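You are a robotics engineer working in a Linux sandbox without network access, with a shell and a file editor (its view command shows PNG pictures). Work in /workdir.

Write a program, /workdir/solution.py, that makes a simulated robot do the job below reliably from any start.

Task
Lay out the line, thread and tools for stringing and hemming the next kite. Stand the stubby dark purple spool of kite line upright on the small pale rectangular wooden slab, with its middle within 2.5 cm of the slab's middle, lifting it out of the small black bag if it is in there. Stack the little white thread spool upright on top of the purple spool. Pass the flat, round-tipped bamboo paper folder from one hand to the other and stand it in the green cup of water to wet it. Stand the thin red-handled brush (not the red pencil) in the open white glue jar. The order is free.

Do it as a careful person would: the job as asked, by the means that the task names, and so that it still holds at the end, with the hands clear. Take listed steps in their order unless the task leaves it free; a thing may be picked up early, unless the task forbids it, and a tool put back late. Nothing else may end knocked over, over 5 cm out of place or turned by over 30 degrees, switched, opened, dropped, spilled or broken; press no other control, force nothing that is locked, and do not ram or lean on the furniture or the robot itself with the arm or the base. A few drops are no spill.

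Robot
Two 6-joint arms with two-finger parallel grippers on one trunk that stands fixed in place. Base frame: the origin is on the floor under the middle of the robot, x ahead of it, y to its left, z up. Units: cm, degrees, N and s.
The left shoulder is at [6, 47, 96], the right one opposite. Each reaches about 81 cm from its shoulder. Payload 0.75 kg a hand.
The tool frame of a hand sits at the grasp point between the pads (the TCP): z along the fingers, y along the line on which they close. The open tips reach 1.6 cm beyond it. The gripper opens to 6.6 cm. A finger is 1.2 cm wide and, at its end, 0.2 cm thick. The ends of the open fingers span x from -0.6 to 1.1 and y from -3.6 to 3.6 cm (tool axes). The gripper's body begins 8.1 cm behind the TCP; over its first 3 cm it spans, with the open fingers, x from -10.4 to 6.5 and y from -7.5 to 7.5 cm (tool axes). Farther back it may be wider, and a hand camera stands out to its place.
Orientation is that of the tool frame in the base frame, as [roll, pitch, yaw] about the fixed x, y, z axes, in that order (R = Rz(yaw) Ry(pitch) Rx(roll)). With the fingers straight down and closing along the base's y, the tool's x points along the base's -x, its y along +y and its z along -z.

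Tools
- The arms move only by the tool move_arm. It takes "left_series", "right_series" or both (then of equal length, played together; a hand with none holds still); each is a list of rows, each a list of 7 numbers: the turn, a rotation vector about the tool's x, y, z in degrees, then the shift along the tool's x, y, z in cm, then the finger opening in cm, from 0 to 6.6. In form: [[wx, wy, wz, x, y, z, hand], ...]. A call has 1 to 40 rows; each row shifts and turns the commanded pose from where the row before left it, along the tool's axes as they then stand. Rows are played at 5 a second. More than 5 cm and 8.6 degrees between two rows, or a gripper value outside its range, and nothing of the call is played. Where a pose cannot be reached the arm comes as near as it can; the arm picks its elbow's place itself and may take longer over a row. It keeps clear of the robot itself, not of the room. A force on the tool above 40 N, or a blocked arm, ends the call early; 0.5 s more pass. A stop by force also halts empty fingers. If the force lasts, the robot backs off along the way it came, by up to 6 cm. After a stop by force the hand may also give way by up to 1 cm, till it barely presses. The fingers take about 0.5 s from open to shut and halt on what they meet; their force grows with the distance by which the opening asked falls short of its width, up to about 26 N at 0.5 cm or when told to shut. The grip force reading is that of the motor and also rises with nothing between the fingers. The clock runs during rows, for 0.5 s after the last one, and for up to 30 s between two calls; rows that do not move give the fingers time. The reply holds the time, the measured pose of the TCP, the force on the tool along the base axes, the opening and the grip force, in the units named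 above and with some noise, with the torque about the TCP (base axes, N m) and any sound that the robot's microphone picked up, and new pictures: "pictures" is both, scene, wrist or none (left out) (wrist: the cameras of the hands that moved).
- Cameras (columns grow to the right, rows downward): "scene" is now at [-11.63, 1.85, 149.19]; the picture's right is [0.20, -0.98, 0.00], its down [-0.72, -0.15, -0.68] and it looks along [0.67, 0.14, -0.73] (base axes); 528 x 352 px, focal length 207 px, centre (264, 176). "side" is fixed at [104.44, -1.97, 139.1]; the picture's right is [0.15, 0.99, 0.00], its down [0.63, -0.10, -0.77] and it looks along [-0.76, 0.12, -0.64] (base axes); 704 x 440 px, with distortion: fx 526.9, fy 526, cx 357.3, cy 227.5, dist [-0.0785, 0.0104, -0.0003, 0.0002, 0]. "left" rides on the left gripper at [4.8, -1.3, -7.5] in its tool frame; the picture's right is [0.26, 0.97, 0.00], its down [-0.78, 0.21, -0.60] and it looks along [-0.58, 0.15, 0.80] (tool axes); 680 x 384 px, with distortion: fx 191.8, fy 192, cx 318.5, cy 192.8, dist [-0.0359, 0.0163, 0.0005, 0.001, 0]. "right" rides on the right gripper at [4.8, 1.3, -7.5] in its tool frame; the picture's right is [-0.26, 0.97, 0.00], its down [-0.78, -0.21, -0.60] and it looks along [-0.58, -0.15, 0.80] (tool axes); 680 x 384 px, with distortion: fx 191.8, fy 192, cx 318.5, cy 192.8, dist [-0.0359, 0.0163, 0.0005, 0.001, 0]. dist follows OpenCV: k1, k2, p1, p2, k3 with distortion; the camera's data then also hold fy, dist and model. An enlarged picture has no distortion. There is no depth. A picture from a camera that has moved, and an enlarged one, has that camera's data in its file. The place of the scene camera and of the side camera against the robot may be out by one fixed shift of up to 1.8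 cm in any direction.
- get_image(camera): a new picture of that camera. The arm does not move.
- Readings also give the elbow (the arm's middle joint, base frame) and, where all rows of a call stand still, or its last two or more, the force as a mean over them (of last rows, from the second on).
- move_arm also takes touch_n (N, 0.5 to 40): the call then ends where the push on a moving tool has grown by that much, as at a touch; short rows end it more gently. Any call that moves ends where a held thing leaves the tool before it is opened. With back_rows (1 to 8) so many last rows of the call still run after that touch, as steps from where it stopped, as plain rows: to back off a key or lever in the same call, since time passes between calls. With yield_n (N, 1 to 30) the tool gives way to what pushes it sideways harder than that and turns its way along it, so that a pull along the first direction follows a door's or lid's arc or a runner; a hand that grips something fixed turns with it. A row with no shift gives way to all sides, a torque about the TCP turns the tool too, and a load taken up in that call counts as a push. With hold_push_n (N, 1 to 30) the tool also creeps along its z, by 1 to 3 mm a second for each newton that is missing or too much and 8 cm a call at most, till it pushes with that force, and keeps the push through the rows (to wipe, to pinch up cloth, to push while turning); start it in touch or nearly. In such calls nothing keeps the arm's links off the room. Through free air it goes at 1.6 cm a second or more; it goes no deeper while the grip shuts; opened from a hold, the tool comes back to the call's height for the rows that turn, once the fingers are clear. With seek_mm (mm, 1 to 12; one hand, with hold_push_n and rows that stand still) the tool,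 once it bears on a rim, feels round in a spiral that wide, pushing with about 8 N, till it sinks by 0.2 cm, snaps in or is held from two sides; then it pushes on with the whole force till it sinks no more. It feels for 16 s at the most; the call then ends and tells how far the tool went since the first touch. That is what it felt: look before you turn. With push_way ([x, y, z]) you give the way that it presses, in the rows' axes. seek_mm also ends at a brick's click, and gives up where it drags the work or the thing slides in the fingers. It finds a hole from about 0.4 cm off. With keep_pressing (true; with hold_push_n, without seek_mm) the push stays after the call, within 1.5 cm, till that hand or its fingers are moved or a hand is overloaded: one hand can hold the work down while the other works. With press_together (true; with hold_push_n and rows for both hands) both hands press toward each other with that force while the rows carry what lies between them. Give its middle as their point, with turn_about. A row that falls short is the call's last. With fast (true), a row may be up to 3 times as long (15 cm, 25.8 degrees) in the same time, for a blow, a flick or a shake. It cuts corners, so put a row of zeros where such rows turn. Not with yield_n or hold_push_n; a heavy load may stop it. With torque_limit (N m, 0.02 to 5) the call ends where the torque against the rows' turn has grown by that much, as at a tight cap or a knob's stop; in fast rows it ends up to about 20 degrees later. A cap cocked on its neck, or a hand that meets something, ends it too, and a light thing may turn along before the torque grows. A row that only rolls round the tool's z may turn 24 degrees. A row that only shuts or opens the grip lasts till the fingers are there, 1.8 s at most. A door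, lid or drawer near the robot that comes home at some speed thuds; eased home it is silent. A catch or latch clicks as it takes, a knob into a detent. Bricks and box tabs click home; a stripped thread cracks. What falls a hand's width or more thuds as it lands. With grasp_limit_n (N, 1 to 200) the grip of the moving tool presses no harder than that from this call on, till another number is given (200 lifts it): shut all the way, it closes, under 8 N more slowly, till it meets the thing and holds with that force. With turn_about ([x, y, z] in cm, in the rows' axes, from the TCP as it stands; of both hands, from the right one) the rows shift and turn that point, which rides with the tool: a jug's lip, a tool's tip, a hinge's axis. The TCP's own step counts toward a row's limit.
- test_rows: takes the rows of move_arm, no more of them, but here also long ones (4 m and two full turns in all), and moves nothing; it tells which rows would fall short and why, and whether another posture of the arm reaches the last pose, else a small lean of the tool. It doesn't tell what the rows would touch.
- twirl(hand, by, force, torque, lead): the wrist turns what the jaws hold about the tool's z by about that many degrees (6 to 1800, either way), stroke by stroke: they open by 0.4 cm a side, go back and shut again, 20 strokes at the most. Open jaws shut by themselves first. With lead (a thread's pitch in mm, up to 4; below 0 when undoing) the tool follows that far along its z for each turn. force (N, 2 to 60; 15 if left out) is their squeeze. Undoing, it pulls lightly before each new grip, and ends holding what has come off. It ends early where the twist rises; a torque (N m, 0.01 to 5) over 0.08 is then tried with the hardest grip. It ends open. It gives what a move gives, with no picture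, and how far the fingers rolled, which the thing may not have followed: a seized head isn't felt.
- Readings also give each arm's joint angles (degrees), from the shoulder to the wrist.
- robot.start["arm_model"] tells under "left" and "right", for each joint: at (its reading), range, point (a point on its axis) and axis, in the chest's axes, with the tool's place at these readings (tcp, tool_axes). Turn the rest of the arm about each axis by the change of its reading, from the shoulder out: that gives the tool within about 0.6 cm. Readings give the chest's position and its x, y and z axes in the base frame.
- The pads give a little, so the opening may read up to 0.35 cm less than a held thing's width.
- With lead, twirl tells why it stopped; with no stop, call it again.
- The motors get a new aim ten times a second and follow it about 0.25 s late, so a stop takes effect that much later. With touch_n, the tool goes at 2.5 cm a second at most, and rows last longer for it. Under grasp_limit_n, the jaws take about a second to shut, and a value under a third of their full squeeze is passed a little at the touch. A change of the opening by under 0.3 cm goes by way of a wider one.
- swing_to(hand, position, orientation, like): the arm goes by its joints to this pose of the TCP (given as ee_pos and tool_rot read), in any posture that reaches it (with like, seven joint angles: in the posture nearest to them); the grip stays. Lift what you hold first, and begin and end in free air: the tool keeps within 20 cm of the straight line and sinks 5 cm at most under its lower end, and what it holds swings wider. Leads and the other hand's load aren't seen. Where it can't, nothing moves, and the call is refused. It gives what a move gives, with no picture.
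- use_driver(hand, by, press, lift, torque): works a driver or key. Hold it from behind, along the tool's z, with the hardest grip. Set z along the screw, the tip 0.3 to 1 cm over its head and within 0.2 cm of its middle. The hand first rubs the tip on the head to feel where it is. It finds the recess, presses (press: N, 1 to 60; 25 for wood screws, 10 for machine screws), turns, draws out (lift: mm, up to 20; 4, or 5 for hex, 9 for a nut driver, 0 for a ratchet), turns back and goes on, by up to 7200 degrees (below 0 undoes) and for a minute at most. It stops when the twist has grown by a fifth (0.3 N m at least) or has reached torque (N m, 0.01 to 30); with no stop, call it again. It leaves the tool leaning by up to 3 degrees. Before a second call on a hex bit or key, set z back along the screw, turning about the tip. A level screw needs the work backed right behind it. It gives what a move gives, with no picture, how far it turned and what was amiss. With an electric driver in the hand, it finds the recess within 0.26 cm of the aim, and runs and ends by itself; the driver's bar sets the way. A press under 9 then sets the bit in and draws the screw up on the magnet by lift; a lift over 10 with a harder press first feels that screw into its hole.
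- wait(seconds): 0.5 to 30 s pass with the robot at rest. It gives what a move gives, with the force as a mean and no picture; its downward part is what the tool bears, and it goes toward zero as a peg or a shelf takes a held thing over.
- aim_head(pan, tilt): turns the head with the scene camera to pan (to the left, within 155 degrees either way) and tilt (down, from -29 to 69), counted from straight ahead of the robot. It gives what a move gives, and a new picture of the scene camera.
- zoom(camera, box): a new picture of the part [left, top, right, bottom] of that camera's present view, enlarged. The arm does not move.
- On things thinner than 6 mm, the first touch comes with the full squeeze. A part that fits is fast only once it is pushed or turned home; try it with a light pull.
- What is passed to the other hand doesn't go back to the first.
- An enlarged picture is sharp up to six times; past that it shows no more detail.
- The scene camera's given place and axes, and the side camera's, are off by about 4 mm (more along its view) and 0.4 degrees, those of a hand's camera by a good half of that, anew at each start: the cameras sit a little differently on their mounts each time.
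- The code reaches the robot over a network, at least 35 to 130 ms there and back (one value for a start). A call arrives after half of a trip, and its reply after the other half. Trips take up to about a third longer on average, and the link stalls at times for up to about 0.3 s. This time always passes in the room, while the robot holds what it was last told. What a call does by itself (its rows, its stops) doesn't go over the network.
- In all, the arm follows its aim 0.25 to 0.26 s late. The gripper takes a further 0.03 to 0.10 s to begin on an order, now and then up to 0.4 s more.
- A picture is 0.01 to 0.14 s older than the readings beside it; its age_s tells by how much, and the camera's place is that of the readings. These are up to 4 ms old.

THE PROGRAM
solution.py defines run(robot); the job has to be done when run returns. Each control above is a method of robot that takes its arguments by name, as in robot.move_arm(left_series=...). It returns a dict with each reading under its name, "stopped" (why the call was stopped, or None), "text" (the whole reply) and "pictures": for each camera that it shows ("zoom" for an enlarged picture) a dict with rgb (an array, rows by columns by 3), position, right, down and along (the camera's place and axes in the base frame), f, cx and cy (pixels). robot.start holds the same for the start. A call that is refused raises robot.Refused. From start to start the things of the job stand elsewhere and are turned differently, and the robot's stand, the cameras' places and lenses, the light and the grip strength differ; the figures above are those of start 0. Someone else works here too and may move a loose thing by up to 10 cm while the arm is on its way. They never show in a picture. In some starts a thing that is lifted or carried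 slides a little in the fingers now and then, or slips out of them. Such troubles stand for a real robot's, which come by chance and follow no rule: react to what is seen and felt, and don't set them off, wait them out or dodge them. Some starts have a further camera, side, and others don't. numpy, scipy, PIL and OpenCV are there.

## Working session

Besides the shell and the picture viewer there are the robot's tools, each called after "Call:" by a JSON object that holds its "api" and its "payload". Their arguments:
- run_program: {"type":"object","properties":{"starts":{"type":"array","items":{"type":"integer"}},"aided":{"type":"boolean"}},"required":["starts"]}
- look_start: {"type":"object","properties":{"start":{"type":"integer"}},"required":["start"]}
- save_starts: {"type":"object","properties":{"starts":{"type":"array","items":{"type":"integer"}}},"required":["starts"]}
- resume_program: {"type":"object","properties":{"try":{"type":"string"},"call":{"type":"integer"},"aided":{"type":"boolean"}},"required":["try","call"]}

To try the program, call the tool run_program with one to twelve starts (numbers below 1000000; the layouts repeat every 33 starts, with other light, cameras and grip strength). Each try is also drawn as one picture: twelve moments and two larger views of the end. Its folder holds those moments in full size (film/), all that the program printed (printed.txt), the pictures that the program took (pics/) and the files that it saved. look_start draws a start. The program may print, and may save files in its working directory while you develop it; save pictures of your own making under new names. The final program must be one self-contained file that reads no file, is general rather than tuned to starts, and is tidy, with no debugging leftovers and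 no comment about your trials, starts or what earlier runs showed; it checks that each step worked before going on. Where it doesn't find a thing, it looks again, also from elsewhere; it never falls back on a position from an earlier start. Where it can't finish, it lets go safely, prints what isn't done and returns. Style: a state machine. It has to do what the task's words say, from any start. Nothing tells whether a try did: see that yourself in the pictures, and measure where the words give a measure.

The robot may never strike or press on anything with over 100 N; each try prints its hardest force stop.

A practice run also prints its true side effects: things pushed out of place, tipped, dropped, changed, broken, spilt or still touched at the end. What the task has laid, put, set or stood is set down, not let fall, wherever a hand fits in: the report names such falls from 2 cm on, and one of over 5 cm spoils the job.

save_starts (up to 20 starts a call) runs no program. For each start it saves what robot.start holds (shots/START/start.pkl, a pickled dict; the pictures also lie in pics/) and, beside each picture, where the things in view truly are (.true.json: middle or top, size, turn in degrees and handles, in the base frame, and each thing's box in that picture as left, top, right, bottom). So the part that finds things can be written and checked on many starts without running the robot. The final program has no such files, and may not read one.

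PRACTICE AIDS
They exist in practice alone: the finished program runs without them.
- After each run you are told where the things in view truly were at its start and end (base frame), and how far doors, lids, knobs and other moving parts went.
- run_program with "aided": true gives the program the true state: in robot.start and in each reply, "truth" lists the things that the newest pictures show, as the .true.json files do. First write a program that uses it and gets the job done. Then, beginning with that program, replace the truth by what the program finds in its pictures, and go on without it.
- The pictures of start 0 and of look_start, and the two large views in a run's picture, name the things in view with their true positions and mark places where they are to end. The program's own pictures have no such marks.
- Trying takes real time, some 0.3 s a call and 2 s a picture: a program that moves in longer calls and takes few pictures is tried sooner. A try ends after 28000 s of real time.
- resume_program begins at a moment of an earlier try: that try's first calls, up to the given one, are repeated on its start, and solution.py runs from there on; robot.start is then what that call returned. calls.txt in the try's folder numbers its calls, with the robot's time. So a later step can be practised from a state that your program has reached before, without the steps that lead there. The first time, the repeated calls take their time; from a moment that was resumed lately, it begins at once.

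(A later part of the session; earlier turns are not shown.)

Call:
{"api": "run_program", "payload": {"starts": [396,397,398,399,400,401,402,403,404,405,406]}}

```text
start 396: the program ran to its end; ended at 361 s after 239 calls; force stops 0; side effects: none; picture: runs/020_start396/film.png
truly, at the start (base frame, cm): line spool middle [58.4, -15.4, 73.8], turned -19.0 degrees; dye sample board middle [48.3, 2.1, 72.2], turned 12.0 degrees; thread spool middle [33.9, -7.1, 73.9], turned 176.0 degrees; bamboo paper folder middle [42.7, -18.9, 72.1], turned -135.0 degrees; rinse cup middle [43.4, 23.3, 76.1], turned 117.0 degrees; glue brush middle [33.6, 12.6, 72.1], turned -102.0 degrees; glue jar middle [57.7, 26.7, 76.4], turned 142.0 degrees
truly, at the end (base frame, cm): line spool middle [48.0, 2.0, 74.7], turned -44.0 degrees; dye sample board middle [48.3, 2.1, 72.2], turned 12.0 degrees; thread spool middle [48.1, 2.2, 78.8], turned 177.0 degrees; bamboo paper folder middle [44.1, 24.8, 79.3], turned -107.0 degrees; rinse cup middle [43.4, 23.3, 76.1], turned 117.0 degrees; glue brush middle [57.9, 24.9, 80.6], turned 99.0 degrees; glue jar middle [57.7, 26.7, 76.4], turned 142.0 degrees; small open bag middle [60.7, -17.5, 73.3]; paper offcut middle [59.0, -10.8, 72.0], its own corners [[55.3, -9.6, 71.8], [56.6, -12.1, 71.8], [60.0, -12.3, 72.1], [62.2, -9.4, 71.8]], 100% lying open
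All done.

start 397: the program ran to its end; ended at 237 s after 148 calls; force stops 0; side effects: none; picture: runs/020_start397/film.png
truly, at the start (base frame, cm): line spool middle [47.6, -22.8, 73.8], turned -9.0 degrees; dye sample board middle [35.1, -2.1, 72.2], turned 101.0 degrees; thread spool middle [31.8, -15.2, 73.9], turned 3.0 degrees; bamboo paper folder middle [38.3, -23.9, 72.1], turned 113.0 degrees; rinse cup middle [37.1, 28.7, 76.1], turned -123.0 degrees; glue brush middle [31.1, 11.3, 72.1], turned 158.0 degrees; glue jar middle [53.4, 25.9, 76.4], turned -65.0 degrees; paper offcut middle [53.5, -15.8, 72.0], its own corners [[49.9, -14.4, 71.8], [51.0, -17.0, 71.8], [54.4, -17.3, 72.1], [56.8, -14.5, 71.8]], 100% lying open; paper offcut middle [54.0, -8.7, 72.0], its own corners [[51.8, -4.8, 71.8], [52.8, -10.0, 72.2], [55.7, -13.0, 71.8], [54.9, -2.6, 71.8]], 100% lying open; small open bag middle [55.5, -22.8, 73.4]; paper offcut middle [57.3, -13.5, 72.0], its own corners [[55.2, -12.7, 71.9], [55.7, -13.7, 71.9], [59.5, -14.9, 71.8], [58.1, -12.8, 71.8]], 100% lying open; paper offcut middle [57.2, -5.3, 71.9], its own corners [[55.0, -2.3, 71.8], [51.9, -4.5, 71.8], [60.8, -8.6, 71.8], [60.5, -5.3, 71.8]], 100% lying open; paper offcut middle [59.7, -11.4, 72.0], its own corners [[59.2, -8.9, 71.8], [58.3, -13.0, 71.8], [60.8, -12.3, 72.0], [60.9, -10.3, 71.8]], 100% lying open
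truly, at the end (base frame, cm): line spool middle [35.1, -2.1, 74.7], turned -172.0 degrees; dye sample board middle [35.1, -2.1, 72.2], turned 101.0 degrees; thread spool middle [35.2, -2.1, 78.8], turned 143.0 degrees; bamboo paper folder middle [38.7, 29.5, 78.7], turned -153.0 degrees; rinse cup middle [37.1, 28.7, 76.1], turned -123.0 degrees; glue brush middle [53.6, 24.0, 80.6], turned 94.0 degrees; glue jar middle [53.4, 25.9, 76.4], turned -65.0 degrees; small open bag middle [55.5, -22.8, 73.4]; paper offcut middle [53.5, -15.8, 72.0], its own corners [[49.9, -14.4, 71.8], [51.0, -17.0, 71.8], [54.4, -17.3, 72.1], [56.8, -14.5, 71.8]], 100% lying open; paper offcut middle [57.3, -13.5, 72.0], its own corners [[55.2, -12.7, 71.9], [55.7, -13.7, 71.9], [59.5, -14.9, 71.8], [58.1, -12.8, 71.8]], 100% lying open; paper strip middle [73.3, -30.0, 72.0], its own corners [[64.8, -28.2, 72.0], [65.1, -30.7, 72.0], [82.0, -31.1, 72.0], [81.3, -29.0, 72.0]], 100% lying open; paper offcut middle [59.7, -11.4, 72.0], its own corners [[59.2, -8.9, 71.8], [58.3, -13.0, 71.8], [60.8, -12.3, 72.0], [60.9, -10.3, 71.8]], 100% lying open; paper offcut middle [54.0, -8.7, 72.0], its own corners [[51.8, -4.8, 71.8], [52.8, -10.0, 72.2], [55.7, -13.0, 71.8], [54.9, -2.6, 71.8]], 100% lying open
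All done.

start 398: the program ran to its end; ended at 307 s after 201 calls; force stops 0; side effects: none; picture: runs/020_start398/film.png
truly, at the start (base frame, cm): line spool middle [57.5, -20.0, 73.8], turned -80.0 degrees; dye sample board middle [41.8, -4.4, 72.2], turned 179.0 degrees; thread spool middle [31.9, 2.9, 73.9], turned 161.0 degrees; bamboo paper folder middle [42.2, -23.0, 72.1], turned -116.0 degrees; rinse cup middle [39.4, 27.7, 76.1], turned -119.0 degrees; glue brush middle [49.7, 8.5, 72.1], turned -17.0 degrees; glue jar middle [50.9, 26.1, 76.4], turned -173.0 degrees; paper offcut middle [53.5, -15.8, 72.0], its own corners [[49.9, -14.4, 71.8], [51.0, -17.0, 71.8], [54.4, -17.3, 72.1], [56.8, -14.5, 71.8]], 100% lying open; paper offcut middle [54.0, -8.7, 72.0], its own corners [[51.8, -4.8, 71.8], [52.8, -10.0, 72.2], [55.7, -13.0, 71.8], [54.9, -2.6, 71.8]], 100% lying open; small open bag middle [55.5, -22.8, 73.4]; paper offcut middle [57.3, -13.5, 72.0], its own corners [[55.2, -12.7, 71.9], [55.7, -13.7, 71.9], [59.5, -15.0, 71.8], [58.1, -12.8, 71.8]], 100% lying open; paper offcut middle [57.2, -5.3, 71.9], its own corners [[55.0, -2.3, 71.8], [51.9, -4.6, 71.8], [60.8, -8.6, 71.8], [60.5, -5.3, 71.8]], 100% lying open; paper offcut middle [59.7, -11.4, 72.0], its own corners [[59.2, -8.9, 71.8], [58.3, -13.0, 71.8], [60.8, -12.3, 72.0], [60.9, -10.3, 71.8]], 100% lying open; paper offcut middle [60.2, -2.0, 71.9], its own corners [[58.2, -0.7, 72.3], [58.5, -4.4, 71.9], [61.7, -5.5, 71.8], [61.8, 0.4, 71.8]], 100% lying open
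truly, at the end (base frame, cm): line spool middle [41.9, -4.5, 74.7], turned 27.0 degrees; dye sample board middle [41.8, -4.4, 72.2], turned 179.0 degrees; thread spool middle [41.9, -4.6, 78.8], turned -108.0 degrees; bamboo paper folder middle [40.7, 28.7, 79.3], turned -141.0 degrees; rinse cup middle [39.4, 27.7, 76.1], turned -119.0 degrees; glue brush middle [51.3, 24.3, 80.5], turned 107.0 degrees; glue jar middle [50.9, 26.1, 76.4], turned -173.0 degrees; small open bag middle [55.0, -24.1, 73.4]; paper offcut middle [52.9, -17.1, 72.0], its own corners [[50.2, -14.4, 71.8], [50.2, -17.2, 71.8], [53.1, -18.9, 72.1], [56.4, -17.3, 71.8]], 100% lying open; paper offcut middle [56.4, -17.3, 71.9], its own corners [[55.8, -15.1, 71.8], [55.3, -16.1, 71.8], [56.6, -19.9, 71.8], [57.5, -17.5, 71.8]], 100% lying open; paper strip middle [73.3, -30.0, 72.0], its own corners [[64.8, -28.2, 72.0], [65.1, -30.7, 72.0], [82.0, -31.1, 72.0], [81.3, -29.0, 72.0]], 100% lying open; paper offcut middle [59.8, -11.4, 72.0], its own corners [[59.1, -9.0, 71.8], [58.6, -13.1, 71.8], [61.0, -12.2, 72.0], [60.9, -10.2, 71.8]], 100% lying open; paper offcut middle [54.1, -8.7, 72.0], its own corners [[51.8, -4.8, 71.8], [52.8, -10.0, 72.2], [55.9, -13.0, 71.8], [54.7, -2.6, 71.8]], 100% lying open
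All done.

start 399: the program ran to its end; ended at 205 s after 142 calls; force stops 0; side effects: none; picture: runs/020_start399/film.png
truly, at the start (base frame, cm): line spool middle [49.2, -30.5, 73.8], turned 149.0 degrees; dye sample board middle [46.7, -9.9, 72.2], turned -158.0 degrees; thread spool middle [32.1, -13.9, 73.9], turned 67.0 degrees; bamboo paper folder middle [40.5, -28.3, 72.1], turned -77.0 degrees; rinse cup middle [44.3, 20.3, 76.1], turned 48.0 degrees; glue brush middle [38.2, 3.1, 72.1], turned -180.0 degrees; glue jar middle [55.8, 15.3, 76.4], turned 38.0 degrees; paper offcut middle [58.5, -20.8, 72.0], its own corners [[54.9, -19.4, 71.8], [56.0, -22.0, 71.8], [59.4, -22.3, 72.1], [61.8, -19.5, 71.8]], 100% lying open; small open bag middle [60.5, -27.8, 73.4]; paper offcut middle [59.0, -13.7, 72.0], its own corners [[56.8, -9.8, 71.8], [57.8, -15.0, 72.2], [60.7, -18.0, 71.8], [59.9, -7.6, 71.8]], 100% lying open; paper offcut middle [62.3, -18.5, 72.0], its own corners [[60.2, -17.7, 71.9], [60.7, -18.7, 71.9], [64.5, -20.0, 71.8], [63.1, -17.8, 71.8]], 100% lying open; paper offcut middle [62.2, -10.3, 71.9], its own corners [[60.0, -7.3, 71.8], [56.9, -9.6, 71.8], [65.8, -13.6, 71.8], [65.5, -10.3, 71.8]], 100% lying open; paper offcut middle [64.7, -16.4, 72.0], its own corners [[64.2, -13.9, 71.8], [63.3, -18.0, 71.8], [65.8, -17.3, 72.0], [65.9, -15.3, 71.8]], 100% lying open
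truly, at the end (base frame, cm): line spool middle [46.6, -9.9, 74.7], turned 62.0 degrees; dye sample board middle [46.7, -9.9, 72.2], turned -158.0 degrees; thread spool middle [46.5, -9.9, 78.8], turned -40.0 degrees; bamboo paper folder middle [44.7, 21.9, 79.2], turned -94.0 degrees; rinse cup middle [44.3, 20.3, 76.1], turned 48.0 degrees; glue brush middle [56.0, 13.4, 80.6], turned 95.0 degrees; glue jar middle [55.8, 15.3, 76.4], turned 38.0 degrees; small open bag middle [60.5, -27.8, 73.4]; paper offcut middle [58.5, -20.8, 72.0], its own corners [[54.9, -19.4, 71.8], [56.0, -22.0, 71.8], [59.4, -22.3, 72.1], [61.8, -19.5, 71.8]], 100% lying open; paper offcut middle [62.3, -18.5, 72.0], its own corners [[60.2, -17.7, 71.9], [60.7, -18.7, 71.9], [64.5, -20.0, 71.8], [63.1, -17.8, 71.8]], 100% lying open; paper offcut middle [59.0, -13.7, 72.0], its own corners [[56.8, -9.8, 71.8], [57.8, -15.0, 72.2], [60.7, -18.0, 71.8], [59.9, -7.6, 71.8]], 100% lying open; paper offcut middle [64.7, -16.4, 72.0], its own corners [[64.2, -13.9, 71.8], [63.3, -18.0, 71.8], [65.8, -17.3, 72.0], [65.9, -15.3, 71.8]], 100% lying open; paper offcut middle [62.2, -10.3, 71.9], its own corners [[60.0, -7.3, 71.8], [56.9, -9.6, 71.8], [65.8, -13.6, 71.8], [65.5, -10.3, 71.8]], 100% lying open
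All done.

start 400: the program ran to its end; ended at 222 s after 151 calls; force stops 0; side effects: none; picture: runs/020_start400/film.png
truly, at the start (base frame, cm): line spool middle [49.7, -28.9, 73.8], turned -5.0 degrees; dye sample board middle [38.4, -6.1, 72.2], turned 5.0 degrees; thread spool middle [25.5, -2.8, 73.9], turned -103.0 degrees; bamboo paper folder middle [37.1, -26.1, 72.1], turned 26.0 degrees; rinse cup middle [36.1, 32.6, 76.1], turned 75.0 degrees; glue brush middle [41.5, 6.9, 72.1], turned 176.0 degrees; glue jar middle [50.6, 17.6, 76.4], turned 22.0 degrees; paper offcut middle [53.5, -15.8, 72.0], its own corners [[49.9, -14.4, 71.8], [51.0, -17.0, 71.8], [54.4, -17.3, 72.1], [56.8, -14.5, 71.8]], 100% lying open; paper offcut middle [54.0, -8.7, 72.0], its own corners [[51.8, -4.8, 71.8], [52.8, -10.0, 72.2], [55.7, -13.0, 71.8], [54.9, -2.6, 71.8]], 100% lying open
truly, at the end (base frame, cm): line spool middle [38.3, -6.2, 74.7], turned 154.0 degrees; dye sample board middle [38.4, -6.1, 72.2], turned 4.0 degrees; thread spool middle [38.1, -6.1, 78.8], turned 176.0 degrees; bamboo paper folder middle [37.8, 32.7, 79.3], turned -168.0 degrees; rinse cup middle [36.1, 32.6, 76.1], turned 75.0 degrees; glue brush middle [50.1, 15.8, 80.6], turned 68.0 degrees; glue jar middle [50.6, 17.6, 76.4], turned 22.0 degrees; small open bag middle [55.7, -22.7, 73.4]; paper offcut middle [53.5, -15.8, 72.0], its own corners [[49.9, -14.4, 71.8], [51.0, -17.0, 71.8], [54.4, -17.3, 72.1], [56.8, -14.5, 71.8]], 100% lying open; paper offcut middle [57.3, -13.5, 72.0], its own corners [[55.2, -12.7, 71.9], [55.7, -13.7, 71.9], [59.5, -14.9, 71.8], [58.1, -12.8, 71.8]], 100% lying open; paper offcut middle [54.0, -8.7, 72.0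], its own corners [[51.8, -4.8, 71.8], [52.8, -10.0, 72.2], [55.7, -13.0, 71.8], [54.9, -2.6, 71.8]], 100% lying open; paper offcut middle [59.7, -11.4, 72.0], its own corners [[59.2, -8.9, 71.8], [58.3, -13.0, 71.8], [60.8, -12.3, 72.0], [60.9, -10.3, 71.8]], 100% lying open; paper strip middle [73.3, -30.0, 72.0], its own corners [[64.8, -28.2, 72.0], [65.1, -30.7, 72.0], [82.0, -31.1, 72.0], [81.3, -29.0, 72.0]], 100% lying open
All done.

start 401: the program ran to its end; ended at 234 s after 152 calls; force stops 0; side effects: none; picture: runs/020_start401/film.png
truly, at the start (base frame, cm): line spool middle [43.7, -21.0, 73.8], turned 94.0 degrees; dye sample board middle [41.0, 0.0, 72.2], turned 175.0 degrees; thread spool middle [30.2, -11.9, 73.9], turned 165.0 degrees; bamboo paper folder middle [36.4, -17.7, 72.1], turned -99.0 degrees; rinse cup middle [38.8, 34.0, 76.1], turned 5.0 degrees; glue brush middle [30.0, 22.8, 72.1], turned 75.0 degrees; glue jar middle [50.6, 27.1, 76.4], turned -143.0 degrees; paper offcut middle [53.5, -10.8, 72.0], its own corners [[49.9, -9.4, 71.8], [51.0, -12.0, 71.8], [54.4, -12.3, 72.1], [56.8, -9.5, 71.8]], 100% lying open; small open bag middle [55.5, -17.8, 73.4]; paper offcut middle [54.0, -3.7, 72.0], its own corners [[51.8, 0.2, 71.8], [52.8, -5.0, 72.2], [55.7, -8.0, 71.8], [54.9, 2.4, 71.8]], 100% lying open; paper offcut middle [57.3, -8.5, 72.0], its own corners [[55.2, -7.7, 71.9], [55.7, -8.7, 71.9], [59.5, -10.0, 71.8], [58.1, -7.8, 71.8]], 100% lying open; paper offcut middle [57.2, -0.3, 71.9], its own corners [[55.0, 2.7, 71.8], [51.9, 0.4, 71.8], [60.8, -3.6, 71.8], [60.5, -0.3, 71.8]], 100% lying open; paper offcut middle [59.7, -6.4, 72.0], its own corners [[59.2, -3.9, 71.8],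 [58.3, -8.0, 71.8], [60.8, -7.3, 72.0], [60.9, -5.3, 71.8]], 100% lying open; paper offcut middle [60.2, 3.0, 71.9], its own corners [[58.2, 4.3, 72.3], [58.5, 0.6, 71.9], [61.7, -0.5, 71.8], [61.8, 5.4, 71.8]], 100% lying open
truly, at the end (base frame, cm): line spool middle [41.2, 0.1, 74.7], turned -4.0 degrees; dye sample board middle [41.0, 0.0, 72.2], turned 175.0 degrees; thread spool middle [41.0, -0.2, 78.8], turned 63.0 degrees; bamboo paper folder middle [40.2, 34.9, 79.3], turned -147.0 degrees; rinse cup middle [38.8, 34.0, 76.1], turned 5.0 degrees; glue brush middle [49.8, 25.4, 80.7], turned 65.0 degrees; glue jar middle [50.6, 27.1, 76.4], turned -143.0 degrees; small open bag middle [55.5, -17.8, 73.4]; paper offcut middle [53.5, -10.8, 72.0], its own corners [[49.9, -9.4, 71.8], [51.0, -12.0, 71.8], [54.4, -12.3, 72.1], [56.8, -9.5, 71.8]], 100% lying open; paper offcut middle [57.3, -8.5, 72.0], its own corners [[55.2, -7.7, 71.9], [55.7, -8.7, 71.9], [59.5, -10.0, 71.8], [58.1, -7.8, 71.8]], 100% lying open
All done.

start 402: the program ran to its end; ended at 235 s after 153 calls; force stops 0; side effects: none; picture: runs/020_start402/film.png
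truly, at the start (base frame, cm): line spool middle [57.5, -30.2, 73.8], turned -149.0 degrees; dye sample board middle [45.0, -7.1, 72.2], turned 140.0 degrees; thread spool middle [31.6, -16.6, 73.9], turned -9.0 degrees; bamboo paper folder middle [43.6, -26.8, 72.1], turned 156.0 degrees; rinse cup middle [38.8, 28.8, 76.1], turned -107.0 degrees; glue brush middle [41.8, 15.8, 72.1], turned -41.0 degrees; glue jar middle [65.3, 17.8, 76.4], turned -117.0 degrees
truly, at the end (base frame, cm): line spool middle [45.2, -7.3, 74.7], turned -128.0 degrees; dye sample board middle [45.0, -7.1, 72.2], turned 140.0 degrees; thread spool middle [45.2, -7.4, 78.8], turned -177.0 degrees; bamboo paper folder middle [40.4, 29.8, 78.8], turned -147.0 degrees; rinse cup middle [38.8, 28.8, 76.1], turned -107.0 degrees; glue brush middle [66.3, 16.3, 80.5], turned 117.0 degrees; glue jar middle [65.3, 17.8, 76.4], turned -117.0 degrees; small open bag middle [58.5, -28.3, 73.4]; paper offcut middle [58.5, -20.8, 72.0], its own corners [[54.9, -19.4, 71.8], [56.0, -22.0, 71.8], [59.4, -22.3, 72.1], [61.8, -19.5, 71.8]], 100% lying open; paper offcut middle [62.3, -18.5, 72.0], its own corners [[60.2, -17.7, 71.9], [60.7, -18.7, 71.9], [64.5, -19.9, 71.8], [63.1, -17.8, 71.8]], 100% lying open; paper offcut middle [59.0, -13.7, 72.0], its own corners [[56.8, -9.8, 71.8], [57.8, -15.0, 72.2], [60.7, -18.0, 71.8], [59.9, -7.6, 71.8]], 100% lying open; paper offcut middle [64.7, -16.4, 72.0], its own corners [[64.2, -13.9, 71.8], [63.3, -18.0, 71.8], [65.8, -17.3, 72.0], [65.9, -15.3, 71.8]], 100% lying open; paper offcut middle [62.2, -10.3, 71.9], its own corners [[60.0, -7.3, 71.8], [56.9, -9.5, 71.8], [65.8, -13.6, 71.8], [65.5, -10.3, 71.8]], 100% lying open
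All done.

start 403: the program ran to its end; ended at 336 s after 226 calls; force stops 0; side effects: none; picture: runs/020_start403/film.png
truly, at the start (base frame, cm): line spool middle [67.5, -16.2, 73.9], turned 174.0 degrees; dye sample board middle [52.0, -3.4, 72.2], turned -135.0 degrees; thread spool middle [37.2, -10.6, 73.9], turned 56.0 degrees; bamboo paper folder middle [39.9, -26.8, 72.1], turned 162.0 degrees; rinse cup middle [48.5, 33.4, 76.1], turned 165.0 degrees; glue brush middle [49.1, 9.1, 72.1], turned -178.0 degrees; glue jar middle [67.0, 20.5, 76.4], turned 75.0 degrees; paper offcut middle [64.7, -11.5, 72.3], its own corners [[60.9, -11.9, 72.9], [62.7, -9.8, 73.0], [66.0, -10.2, 72.1], [67.6, -13.5, 71.8]], 100% lying open; small open bag middle [68.5, -14.0, 73.9]; paper offcut middle [64.0, -8.7, 72.0], its own corners [[61.8, -4.8, 71.8], [62.8, -10.0, 72.1], [65.7, -13.0, 71.8], [64.9, -2.6, 71.9]], 100% lying open
truly, at the end (base frame, cm): line spool middle [52.0, -3.4, 74.7], turned -158.0 degrees; dye sample board middle [52.0, -3.4, 72.2], turned -135.0 degrees; thread spool middle [52.1, -3.4, 78.8], turned 8.0 degrees; bamboo paper folder middle [48.5, 35.1, 79.2], turned -91.0 degrees; rinse cup middle [48.5, 33.4, 76.1], turned 165.0 degrees; glue brush middle [67.7, 19.3, 79.9], turned 119.0 degrees; glue jar middle [67.0, 20.5, 76.4], turned 75.0 degrees; small open bag middle [67.0, -14.4, 73.3]
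All done.

start 404: the program ran to its end; ended at 220 s after 154 calls; force stops 0; side effects: none; picture: runs/020_start404/film.png
truly, at the start (base frame, cm): line spool middle [55.5, -20.7, 73.8], turned 158.0 degrees; dye sample board middle [41.5, -3.3, 72.2], turned -125.0 degrees; thread spool middle [26.2, 6.3, 73.9], turned -38.0 degrees; bamboo paper folder middle [33.8, -21.9, 72.1], turned 72.0 degrees; rinse cup middle [40.9, 26.8, 76.1], turned 36.0 degrees; glue brush middle [37.1, 14.8, 72.1], turned 155.0 degrees; glue jar middle [55.6, 18.7, 76.4], turned -177.0 degrees; paper offcut middle [53.5, -15.8, 72.0], its own corners [[49.9, -14.4, 71.8], [51.0, -17.0, 71.8], [54.4, -17.3, 72.1], [56.8, -14.5, 71.8]], 100% lying open; small open bag middle [55.5, -22.8, 73.4]; paper offcut middle [54.0, -8.7, 72.0], its own corners [[51.8, -4.8, 71.8], [52.8, -10.0, 72.2], [55.7, -13.0, 71.8], [54.9, -2.6, 71.8]], 100% lying open; paper offcut middle [57.3, -13.5, 72.0], its own corners [[55.2, -12.7, 71.9], [55.7, -13.7, 71.9], [59.5, -15.0, 71.8], [58.1, -12.8, 71.8]], 100% lying open; paper offcut middle [57.2, -5.3, 71.9], its own corners [[55.0, -2.3, 71.8], [51.9, -4.6, 71.8], [60.8, -8.6, 71.8], [60.5, -5.3, 71.8]], 100% lying open; paper offcut middle [59.7, -11.4, 72.0], its own corners [[59.2, -8.9, 71.8], [58.3, -13.0, 71.8], [60.8, -12.3, 72.0], [60.9, -10.3, 71.8]], 100% lying open; paper offcut middle [60.2, -2.0, 71.9], its own corners [[58.2, -0.7, 72.3], [58.5, -4.4, 71.9], [61.7, -5.5, 71.8], [61.8, 0.4, 71.8]], 100% lying open
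truly, at the end (base frame, cm): line spool middle [41.6, -3.4, 74.7], turned 153.0 degrees; dye sample board middle [41.5, -3.3, 72.2], turned -125.0 degrees; thread spool middle [41.5, -3.4, 78.8], turned 63.0 degrees; bamboo paper folder middle [42.0, 28.0, 79.3], turned -126.0 degrees; rinse cup middle [40.9, 26.8, 76.1], turned 36.0 degrees; glue brush middle [56.2, 16.9, 80.6], turned 107.0 degrees; glue jar middle [55.6, 18.7, 76.4], turned -177.0 degrees; small open bag middle [56.1, -22.9, 73.4]; paper offcut middle [53.5, -15.8, 72.0], its own corners [[49.9, -14.4, 71.8], [51.0, -17.0, 71.8], [54.4, -17.3, 72.1], [56.8, -14.5, 71.8]], 100% lying open; paper offcut middle [57.3, -13.5, 72.0], its own corners [[55.2, -12.7, 71.9], [55.7, -13.7, 71.9], [59.5, -15.0, 71.8], [58.1, -12.8, 71.8]], 100% lying open; paper offcut middle [59.7, -11.4, 72.0], its own corners [[59.2, -8.9, 71.8], [58.3, -13.0, 71.8], [60.8, -12.3, 72.0], [60.9, -10.3, 71.8]], 100% lying open; paper offcut middle [54.0, -8.7, 72.0], its own corners [[51.8, -4.8, 71.8], [52.8, -10.0, 72.2], [55.7, -13.0, 71.8], [54.9, -2.6, 71.8]], 100% lying open; paper strip middle [73.3, -30.0, 72.0], its own corners [[64.8, -28.2, 72.0], [65.1, -30.7, 72.0], [82.0, -31.1, 72.0], [81.3, -29.0, 72.0]], 100% lying open
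All done.

start 405: the program ran to its end; ended at 326 s after 218 calls; force stops 6, the hardest at 40 N; side effects: none; picture: runs/020_start405/film.png
truly, at the start (base frame, cm): line spool middle [57.5, -20.1, 73.8], turned -34.0 degrees; dye sample board middle [40.6, -5.2, 72.2], turned 16.0 degrees; thread spool middle [27.9, -3.5, 73.9], turned -84.0 degrees; bamboo paper folder middle [38.0, -22.5, 72.1], turned 20.0 degrees; rinse cup middle [48.5, 31.4, 76.1], turned -34.0 degrees; glue brush middle [33.1, 12.7, 72.1], turned -13.0 degrees; glue jar middle [54.2, 18.0, 76.4], turned -118.0 degrees; paper offcut middle [54.0, -3.7, 72.0], its own corners [[51.8, 0.2, 71.8], [52.8, -5.0, 72.2], [55.7, -8.0, 71.8], [54.9, 2.4, 71.8]], 100% lying open; paper offcut middle [57.2, -0.3, 71.9], its own corners [[55.0, 2.7, 71.8], [51.9, 0.4, 71.8], [60.8, -3.6, 71.8], [60.5, -0.3, 71.8]], 100% lying open; paper offcut middle [60.2, 3.0, 71.9], its own corners [[58.2, 4.3, 72.3], [58.5, 0.6, 71.9], [61.7, -0.5, 71.8], [61.8, 5.4, 71.8]], 100% lying open; paper offcut middle [53.5, -10.8, 72.0], its own corners [[49.9, -9.4, 71.8], [51.0, -12.0, 71.8], [54.4, -12.3, 72.1], [56.8, -9.5, 71.8]], 100% lying open; paper offcut middle [57.3, -8.5, 72.0], its own corners [[55.2, -7.7, 71.9], [55.7, -8.7, 71.9], [59.5, -10.0, 71.8], [58.1, -7.8, 71.8]], 100% lying open; paper offcut middle [59.7, -6.4, 72.0], its own corners [[59.2, -3.9, 71.8], [58.3, -8.0, 71.8], [60.8, -7.3, 72.0], [60.9, -5.3, 71.8]], 100% lying open
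truly, at the end (base frame, cm): line spool middle [40.6, -5.3, 74.7], turned 77.0 degrees; dye sample board middle [40.6, -5.2, 72.2], turned 16.0 degrees; thread spool middle [40.5, -5.2, 78.8], turned -156.0 degrees; bamboo paper folder middle [49.5, 33.0, 78.8], turned -122.0 degrees; rinse cup middle [48.5, 31.4, 76.1], turned -34.0 degrees; glue brush middle [54.1, 16.1, 80.7], turned 89.0 degrees; glue jar middle [54.2, 18.0, 76.4], turned -118.0 degrees; small open bag middle [55.3, -18.6, 73.5]; paper offcut middle [53.5, -10.8, 72.0], its own corners [[49.9, -9.4, 71.8], [51.0, -12.0, 71.8], [54.4, -12.3, 72.1], [56.8, -9.5, 71.8]], 100% lying open; paper offcut middle [57.3, -8.5, 72.0], its own corners [[55.2, -7.7, 71.9], [55.7, -8.7, 71.9], [59.5, -10.0, 71.8], [58.1, -7.8, 71.8]], 100% lying open; paper strip middle [73.3, -25.0, 72.0], its own corners [[64.8, -23.2, 72.0], [65.1, -25.7, 72.0], [82.0, -26.1, 72.0], [81.3, -24.0, 72.0]], 100% lying open; paper offcut middle [59.7, -6.4, 72.0], its own corners [[59.2, -3.9, 71.8], [58.3, -8.0, 71.8], [60.8, -7.3, 72.0], [60.9, -5.3, 71.8]], 100% lying open; paper offcut middle [54.0, -3.7, 72.0], its own corners [[51.8, 0.2, 71.8], [52.8, -5.0, 72.2], [55.7, -8.0, 71.8], [54.9, 2.4, 71.8]], 100% lying open
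Setback: the left arm fell short: out of reach
Setback: the left arm fell short: stopped in row 2 (left hand): the force on the tool passed its limit at 40 N (the readings are from after the stop); the commanded pose is now the measured one
Setback: the left arm fell short: stopped in row 4 (left hand): the force on the tool passed its limit at 40 N (the readings are from after the stop); the commanded pose is now the measured one
Setback: the left arm fell short: stopped in row 4 (left hand): the force on the tool passed its limit at 40 N (the readings are from after the stop); the commanded pose is now the measured one
Setback: the left arm fell short: stopped in row 3 (left hand): the force on the tool passed its limit at 40 N (the readings are from after the stop); the commanded pose is now the measured one
Setback: the left arm fell short: stopped in row 3 (left hand): the force on the tool passed its limit at 40 N (the readings are from after the stop); the commanded pose is now the measured one
Setback: the left arm fell short: stopped in row 3 (left hand): the force on the tool passed its limit at 40 N (the readings are from after the stop); the commanded pose is now the measured one
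Setback: the left arm fell short: stopped in row 10 (left hand): the held thing left the tool; the commanded pose is now the measured one
All done.

start 406: the program ran to its end; ended at 238 s after 167 calls; force stops 0; side effects: none; picture: runs/020_start406/film.png
truly, at the start (base frame, cm): line spool middle [47.0, -22.6, 73.8], turned 80.0 degrees; dye sample board middle [40.7, -4.7, 72.2], turned 80.0 degrees; thread spool middle [26.4, -5.6, 73.9], turned 169.0 degrees; bamboo paper folder middle [37.1, -28.4, 72.1], turned 179.0 degrees; rinse cup middle [44.3, 18.3, 76.1], turned 13.0 degrees; glue brush middle [28.0, 15.3, 72.1], turned -116.0 degrees; glue jar middle [52.5, 7.6, 76.4], turned -16.0 degrees; small open bag middle [52.9, -23.4, 73.7]; paper offcut middle [54.0, -8.7, 72.0], its own corners [[51.8, -4.8, 71.8], [52.8, -10.0, 72.2], [55.7, -13.0, 71.8], [54.9, -2.6, 71.8]], 100% lying open; paper offcut middle [57.2, -5.3, 71.9], its own corners [[55.0, -2.3, 71.8], [51.9, -4.6, 71.8], [60.8, -8.6, 71.8], [60.5, -5.3, 71.8]], 100% lying open; paper offcut middle [53.5, -15.8, 72.0], its own corners [[49.9, -14.4, 71.8], [51.0, -17.0, 71.8], [54.4, -17.3, 72.1], [56.8, -14.5, 71.8]], 100% lying open; paper offcut middle [60.2, -2.0, 71.9], its own corners [[58.2, -0.7, 72.3], [58.5, -4.4, 71.9], [61.7, -5.5, 71.8], [61.8, 0.4, 71.8]], 100% lying open; paper offcut middle [57.3, -13.5, 72.0], its own corners [[55.2, -12.7, 71.9], [55.7, -13.7, 71.9], [59.5, -15.0, 71.8], [58.1, -12.8, 71.8]], 100% lying open; paper offcut middle [59.7, -11.4, 72.0], its own corners [[59.2, -8.9, 71.8], [58.3, -13.0, 71.8], [60.8, -12.3, 72.0], [60.9, -10.3, 71.8]], 100% lying open
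truly, at the end (base frame, cm): line spool middle [40.6, -4.8, 74.7], turned -61.0 degrees; dye sample board middle [40.7, -4.7, 72.2], turned 80.0 degrees; thread spool middle [40.6, -4.8, 78.8], turned 74.0 degrees; bamboo paper folder middle [44.2, 20.0, 79.2], turned -88.0 degrees; rinse cup middle [44.3, 18.3, 76.1], turned 13.0 degrees; glue brush middle [51.7, 5.9, 80.6], turned 68.0 degrees; glue jar middle [52.5, 7.6, 76.4], turned -16.0 degrees; small open bag middle [53.1, -24.2, 73.7]; paper offcut middle [53.5, -15.8, 72.0], its own corners [[49.9, -14.4, 71.8], [51.0, -17.0, 71.8], [54.4, -17.3, 72.1], [56.8, -14.5, 71.8]], 100% lying open; paper offcut middle [57.3, -13.5, 72.0], its own corners [[55.2, -12.7, 71.9], [55.7, -13.7, 71.9], [59.5, -15.0, 71.8], [58.1, -12.8, 71.8]], 100% lying open; paper offcut middle [54.0, -8.7, 72.0], its own corners [[51.8, -4.8, 71.8], [52.8, -10.0, 72.2], [55.7, -13.0, 71.8], [54.9, -2.6, 71.8]], 100% lying open; paper offcut middle [59.7, -11.4, 72.0], its own corners [[59.2, -8.9, 71.8], [58.3, -13.0, 71.8], [60.8, -12.3, 72.0], [60.9, -10.3, 71.8]], 100% lying open; paper strip middle [73.3, -30.0, 72.0], its own corners [[64.8, -28.2, 72.0], [65.1, -30.7, 72.0], [82.0, -31.1, 72.0], [81.3, -29.0, 72.0]], 100% lying open
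All done.
```

View /workdir/runs/020_start405/film.png

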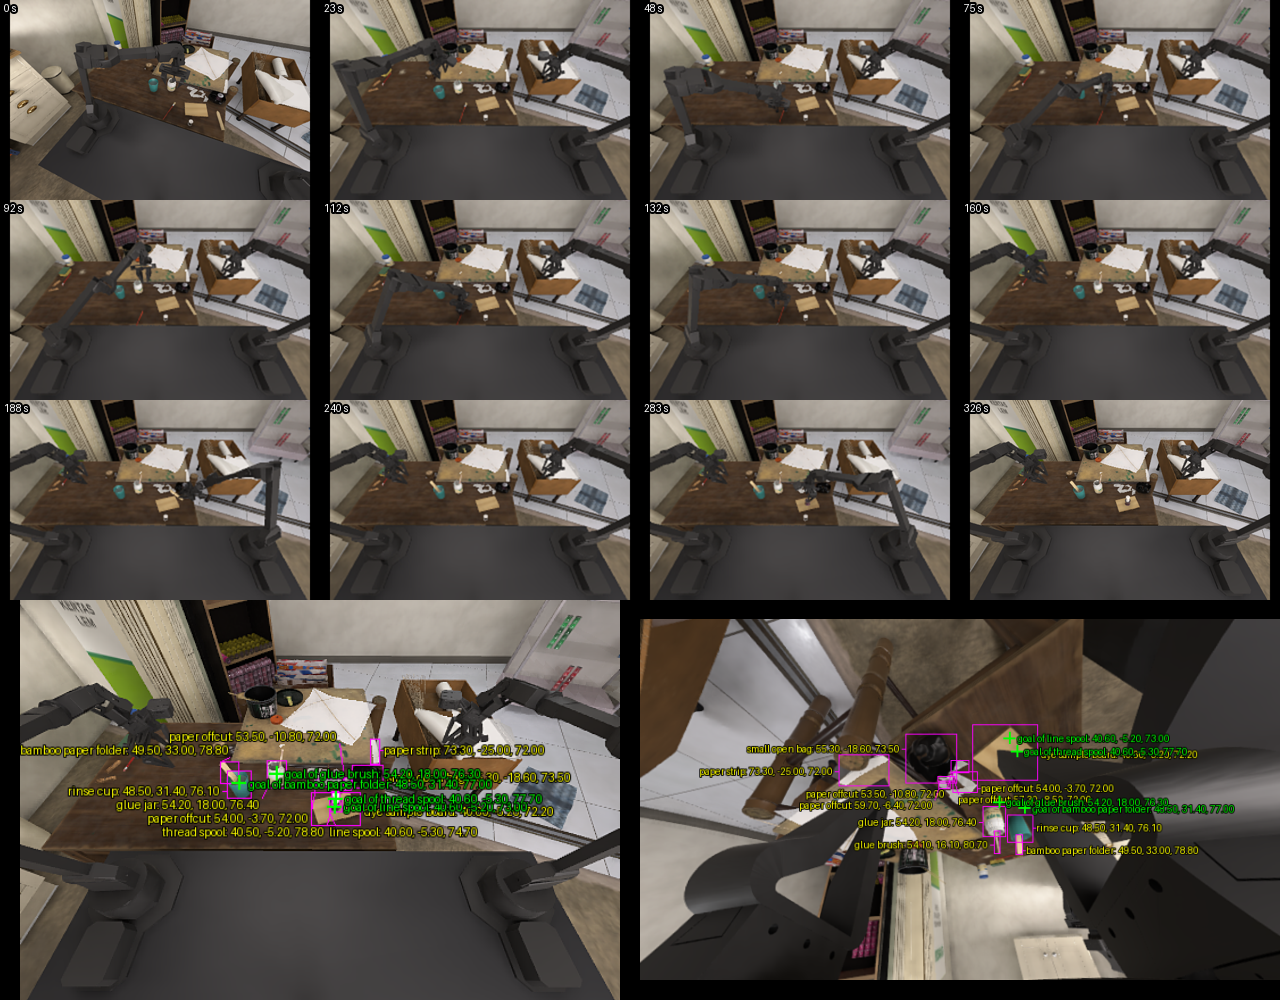

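```bash
cd /workdir && ls runs/020_start405 && cut -c1-200 runs/020_start405/calls.txt | grep -v -E "zoom|get_image" | head -120; sed -n 123,280p solution.py
```

```text
calls.txt
film
film.png
pics
printed.txt
solution.py
1 2.7 s swing_to
2 4.5 s swing_to
3 5.9 s aim_head
16 22.7 s move_arm
18 27.5 s move_arm
20 31.9 s move_arm
21 36.0 s move_arm
23 39.5 s move_arm
25 43.5 s move_arm
26 47.8 s move_arm
29 50.6 s move_arm
32 53.2 s move_arm
33 54.5 s move_arm
34 56.4 s move_arm
35 63.1 s move_arm
38 69.5 s move_arm
39 72.2 s move_arm
40 73.6 s move_arm
41 75.3 s move_arm
42 76.3 s move_arm
43 77.3 s move_arm
44 78.4 s move_arm
45 79.7 s move_arm
46 80.7 s move_arm
47 82.0 s move_arm
48 83.1 s move_arm
49 84.3 s move_arm
50 85.4 s move_arm
51 86.6 s move_arm
52 87.7 s move_arm
53 88.8 s move_arm
54 89.8 s move_arm
55 92.3 s move_arm
56 93.3 s swing_to
57 97.6 s move_arm
64 105.1 s move_arm
67 108.0 s move_arm
70 110.3 s move_arm
71 111.6 s move_arm
72 113.5 s move_arm
73 116.2 s move_arm
74 117.2 s move_arm
75 118.7 s move_arm
76 121.0 s move_arm
77 121.9 s swing_to
78 124.8 s move_arm
85 132.3 s move_arm
88 135.0 s move_arm
91 137.6 s move_arm
92 138.9 s move_arm
93 140.7 s move_arm
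94 146.1 s move_arm
97 149.5 s move_arm
100 153.3 s move_arm
101 154.8 s move_arm
102 157.1 s move_arm
103 160.0 s move_arm
110 166.2 s move_arm
113 169.0 s move_arm
116 172.9 s move_arm
119 175.6 s move_arm
122 178.0 s move_arm
123 179.3 s move_arm
124 181.1 s move_arm
127 187.6 s move_arm
128 192.3 s move_arm
131 194.7 s move_arm
134 197.9 s move_arm
135 200.0 s move_arm
136 201.7 s move_arm
137 203.9 s move_arm
138 210.1 s move_arm
139 218.8 s move_arm
140 222.7 s move_arm
143 225.5 s move_arm
146 229.1 s move_arm
147 230.6 s move_arm
148 232.8 s move_arm
149 239.7 s move_arm
156 246.1 s move_arm
159 248.6 s move_arm
162 250.5 s move_arm
163 252.1 s move_arm
164 253.6 s move_arm
165 255.0 s move_arm
166 256.6 s move_arm
169 259.2 s move_arm
170 260.7 s move_arm
171 262.1 s move_arm
172 263.6 s move_arm
173 266.5 s move_arm
175 268.9 s move_arm
177 274.5 s move_arm
180 277.2 s move_arm
183 279.7 s move_arm
184 281.2 s move_arm
185 283.4 s move_arm
186 286.7 s move_arm
193 295.5 s move_arm
196 297.8 s move_arm
199 300.3 s move_arm
200 302.2 s move_arm
201 303.4 s move_arm
202 305.3 s move_arm
203 309.4 s move_arm
206 312.2 s move_arm
209 314.6 s move_arm
210 316.0 s move_arm
211 318.3 s move_arm
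212 324.4 s move_arm
# ---------------------------------------------------------------- arms

OPEN = 6.6
EMPTY = 0.12  # jaws that shut to less than this hold nothing
FINGERTIP = 1.6  # how far the tips reach beyond the TCP
PAD_MIDDLE = 0.3  # tool x of the pads' middle line
PLATE_FRONT, PLATE_HEIGHT = 18.5, 83.5  # the edge of the plate that bears the arms


def hand_parts(opening):
    """Corners of the convex pieces of a hand, in its tool frame: two fingers, two knuckles, the body."""
    wedge = np.array([[-0.15, 0, 1.6], [0.9, 0, 1.6], [-0.15, 0.1, 1.6], [0.9, 0.1, 1.6],
                      [-1.25, 0, -5.2], [2.0, 0, -5.2], [-0.9, 2.8, -3], [1.6, 2.8, -3]])
    knuckle = np.vstack([lattice([-1, 1.9], [1.6, 4], [-3.1]), lattice([-1.4, 2.2], [0, 4.6], [-4.8, -7])])
    fingers = [(part + [0, opening / 2, 0]) * [1, sign, 1] for part in (wedge, knuckle) for sign in (-1, 1)]
    return fingers + [lattice([-3.5, 3.5], [-7.5, 7.5], [-7.5, -11]),
                      lattice([-10.4, 6.5], [-3.2, 3.2], [-7.5, -13]),
                      lattice([-3.5, 3.5], [-3.5, 3.5], [-11, -23])]


class Arm:
    """Kinematics of one arm, with what has been learnt of its errors and its friction.

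    The angles are waist, shoulder, elbow, forearm roll, wrist pitch and wrist roll; all are
    zero with the arm stretched level along x.
    """

    AXES = (Z, Y, Y, X, Y, X)
    TOOL = about(Y, 90 * DEG)
    # Joint offsets, sag of four joints, tool shift and turn, table shift, turn and scale.
    ERROR_SPREAD = np.r_[np.array([0.8, 0.6, 0.7, 2.2, 1.5, 3, 0.6, 0.3, 0.3, 0.4]) * DEG,
                         [0.1] * 3, [0.3 * DEG] * 3, [1.5] * 3, [0.4 * DEG] * 3, 0.007]
    DRIFT = np.r_[[0.06 * DEG] * 6, [0] * 17]
    PICTURE_SPREAD = np.r_[[0.03] * 3, [0.12 * DEG] * 3]

    def __init__(self, start, side):
        self.side = side
        model, joints = start["arm_model"][side], [0, 1, 3, 4, 5, 6]
        chest = pose(np.array(start["chest axes"]).T, start["chest position"])
        chain = apply(chest, [model["point"][i] for i in (1, 3, 5)] + [model["tcp"]])
        self.shoulder, self.links = chain[0], length(np.diff(chain, axis=0))
        self.errors = np.zeros(len(self.ERROR_SPREAD))
        self.doubt = np.diag(self.ERROR_SPREAD ** 2)
        # How far the command leads each joint while that turns backward and forward.
        self.lead = np.array([[-0.2, -1.85, -0.6, -0.25, -0.35, -0.25], [0.2, -0.25, 0.25, 0.25, 0.3, 0.25]]) * DEG
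        self.read(start)
        self.command, self.aim_known, self.jaws = self.angles, False, OPEN
        self.camera = inv(self.reading) @ camera_pose(start["pictures"][side])

        axes = np.array(model["axis"])[joints] @ chest[:3, :3].T
        sense = np.sign([a @ t @ b for a, t, b in zip(axes, self.link_turns(self.angles), self.AXES)])
        travel = (np.array(model["range"]) - np.array(start[side + "_joint angles"])[:, None])[joints] * DEG
        self.limits = np.sort(self.angles[:, None] + sense[:, None] * travel).T
        self.limits[0, [2, 4]] = 10 * DEG, 15 * DEG  # off the straight elbow and wrist
        self.limits[:, 3] = -130 * DEG, 130 * DEG

    def read(self, reply):
        turn = Rotation.from_euler("xyz", reply[self.side + "_tool_rot"], degrees=True)
        self.reading = pose(turn.as_matrix(), reply[self.side + "_ee_pos"])
        self.angles = self.ideal_angles(self.reading)
        self.opening = reply[self.side + "_gripper_width"]

    def link_turns(self, angles):
        turns = [about(axis, angles[..., i]) for i, axis in enumerate(self.AXES)]
        return list(itertools.accumulate(turns, np.matmul))

    def skeleton(self, angles):
        """Elbow, wrist and tool pose of the arm as built."""
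        turns = self.link_turns(angles)
        elbow = self.shoulder + turns[1][..., 0] * self.links[0]
        wrist = elbow + turns[2][..., 0] * self.links[1]
        return elbow, wrist, pose(turns[5] @ self.TOOL, wrist + turns[5][..., 0] * self.links[2])

    def ideal_angles(self, poses):
        upper, fore, hand = self.links
        reach = poses[..., :3, 3] - hand * poses[..., :3, 2] - self.shoulder
        elbow = np.arccos(np.clip((length(reach) ** 2 - upper ** 2 - fore ** 2) / (2 * upper * fore), -1, 1))
        shoulder = (-np.arctan2(reach[..., 2], length(reach[..., :2]))
                    - np.arctan2(fore * np.sin(elbow), upper + fore * np.cos(elbow)))
        forearm = about(Z, bearing(reach)) @ about(Y, shoulder + elbow)
        m = forearm.swapaxes(-1, -2) @ poses[..., :3, :3] @ self.TOOL.T
        return np.stack([bearing(reach), shoulder, elbow, np.arctan2(m[..., 1, 0], -m[..., 2, 0]),
                         np.arccos(np.clip(m[..., 0, 0], -1, 1)), np.arctan2(m[..., 0, 1], m[..., 0, 2])], -1)

    @staticmethod
    def joint_errors(angles, errors):
        _, shoulder, elbow, roll, pitch, _ = np.moveaxis(angles, -1, 0)
        fore, zero = shoulder + elbow, np.zeros_like(roll)
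        load = np.stack([zero, (np.cos(shoulder) + np.cos(fore)) * 0.7, np.cos(fore),
                         np.cos(fore) * np.sin(roll) * np.sin(pitch),
                         np.cos(fore) * np.cos(roll) * np.cos(pitch) - np.sin(fore) * np.sin(pitch), zero], -1)
        return errors[:6] + load * np.r_[0, errors[6:10], 0]

    def true_pose(self, angles, errors=None):
        """Where the tool really is when the joints read these angles."""
        e = self.errors if errors is None else errors
        tool = self.skeleton(angles + self.joint_errors(angles, e))[2] @ pose(rot(e[13:16]), e[10:13])
        tool[..., :3, 3] = (tool[..., :3, 3] - self.shoulder) * (1 + e[22])
        return pose(rot(e[19:22]), self.shoulder + e[16:19]) @ tool

    def angles_for(self, poses):
        """What the joints must read for the tool to really be at these poses."""
        e = self.errors
        tool = inv(pose(rot(e[19:22]), self.shoulder + e[16:19])) @ poses
        tool[..., :3, 3] = tool[..., :3, 3] / (1 + e[22]) + self.shoulder
        angles = self.ideal_angles(tool @ inv(pose(rot(e[13:16]), e[10:13])))
        return angles - self.joint_errors(angles - e[:6], e)

    @property
    def pose(self):
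        return self.true_pose(self.angles)

    @property
    def offset(self):
        """How far the arm's foot stands from its given place."""
        return self.errors[16:19]

    def plate(self, shares, xs):
        """Points on the plate that bears the arms, these shares of the way from its middle to this arm."""
        return lattice(xs, np.multiply(shares, self.shoulder[1]), [PLATE_HEIGHT]) + self.offset

    def slack(self, poses):
        """Degrees left to the nearest joint limit; below zero where a pose is out of reach."""
        angles = self.angles_for(poses)
        return np.minimum(angles - self.limits[0], self.limits[1] - angles).min(-1) / DEG

    def learn(self, camera, covariance):
        """Kalman update of the errors from a measured pose of the hand's camera; odd ones count less."""
        def predict(errors):
            return self.true_pose(self.angles, errors) @ self.camera

        expected = predict(self.errors)
        slope = np.array([difference(predict(self.errors + step), expected)
                          for step in np.eye(len(self.errors)) * 1e-4]).T / 1e-4
        doubt = self.doubt + np.diag(self.DRIFT ** 2)
        noise = covariance + np.diag(self.PICTURE_SPREAD ** 2)
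        surprise, spread = difference(camera, expected), slope @ doubt @ slope.T + noise
        oddness = max(1, surprise @ inv(spread) @ surprise / 15)
        gain = doubt @ slope.T @ inv(spread + (oddness ** 2 - 1) * covariance)
        self.errors = self.errors + gain @ surprise
        self.doubt = doubt - gain @ slope @ doubt

    def commands_along(self, angles):
        """Joint commands that lead the wanted angles by as much as friction holds them back."""
        lead, commands = self.command - self.angles, []
        for before, after in zip([self.angles, *angles], angles):
            lead = np.clip(lead + 10 * (after - before), *self.lead)
            commands.append(after + lead)
        return np.array(commands)

    def learn_friction(self, wanted, moved):
        """Adapts the leads of the joints that were still being dragged when a move ended."""
        for way, sign in enumerate((-1, 1)):
            dragged = np.isclose(self.command - wanted, self.lead[way]) & (moved * sign > 0.1 * DEG)
            self.lead[way] += dragged * np.clip(0.5 * (wanted - self.angles), -0.25 * DEG, 0.25 * DEG)
        self.lead = np.sort(np.clip(self.lead, -2.5 * DEG, 1.5 * DEG), axis=0)
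```

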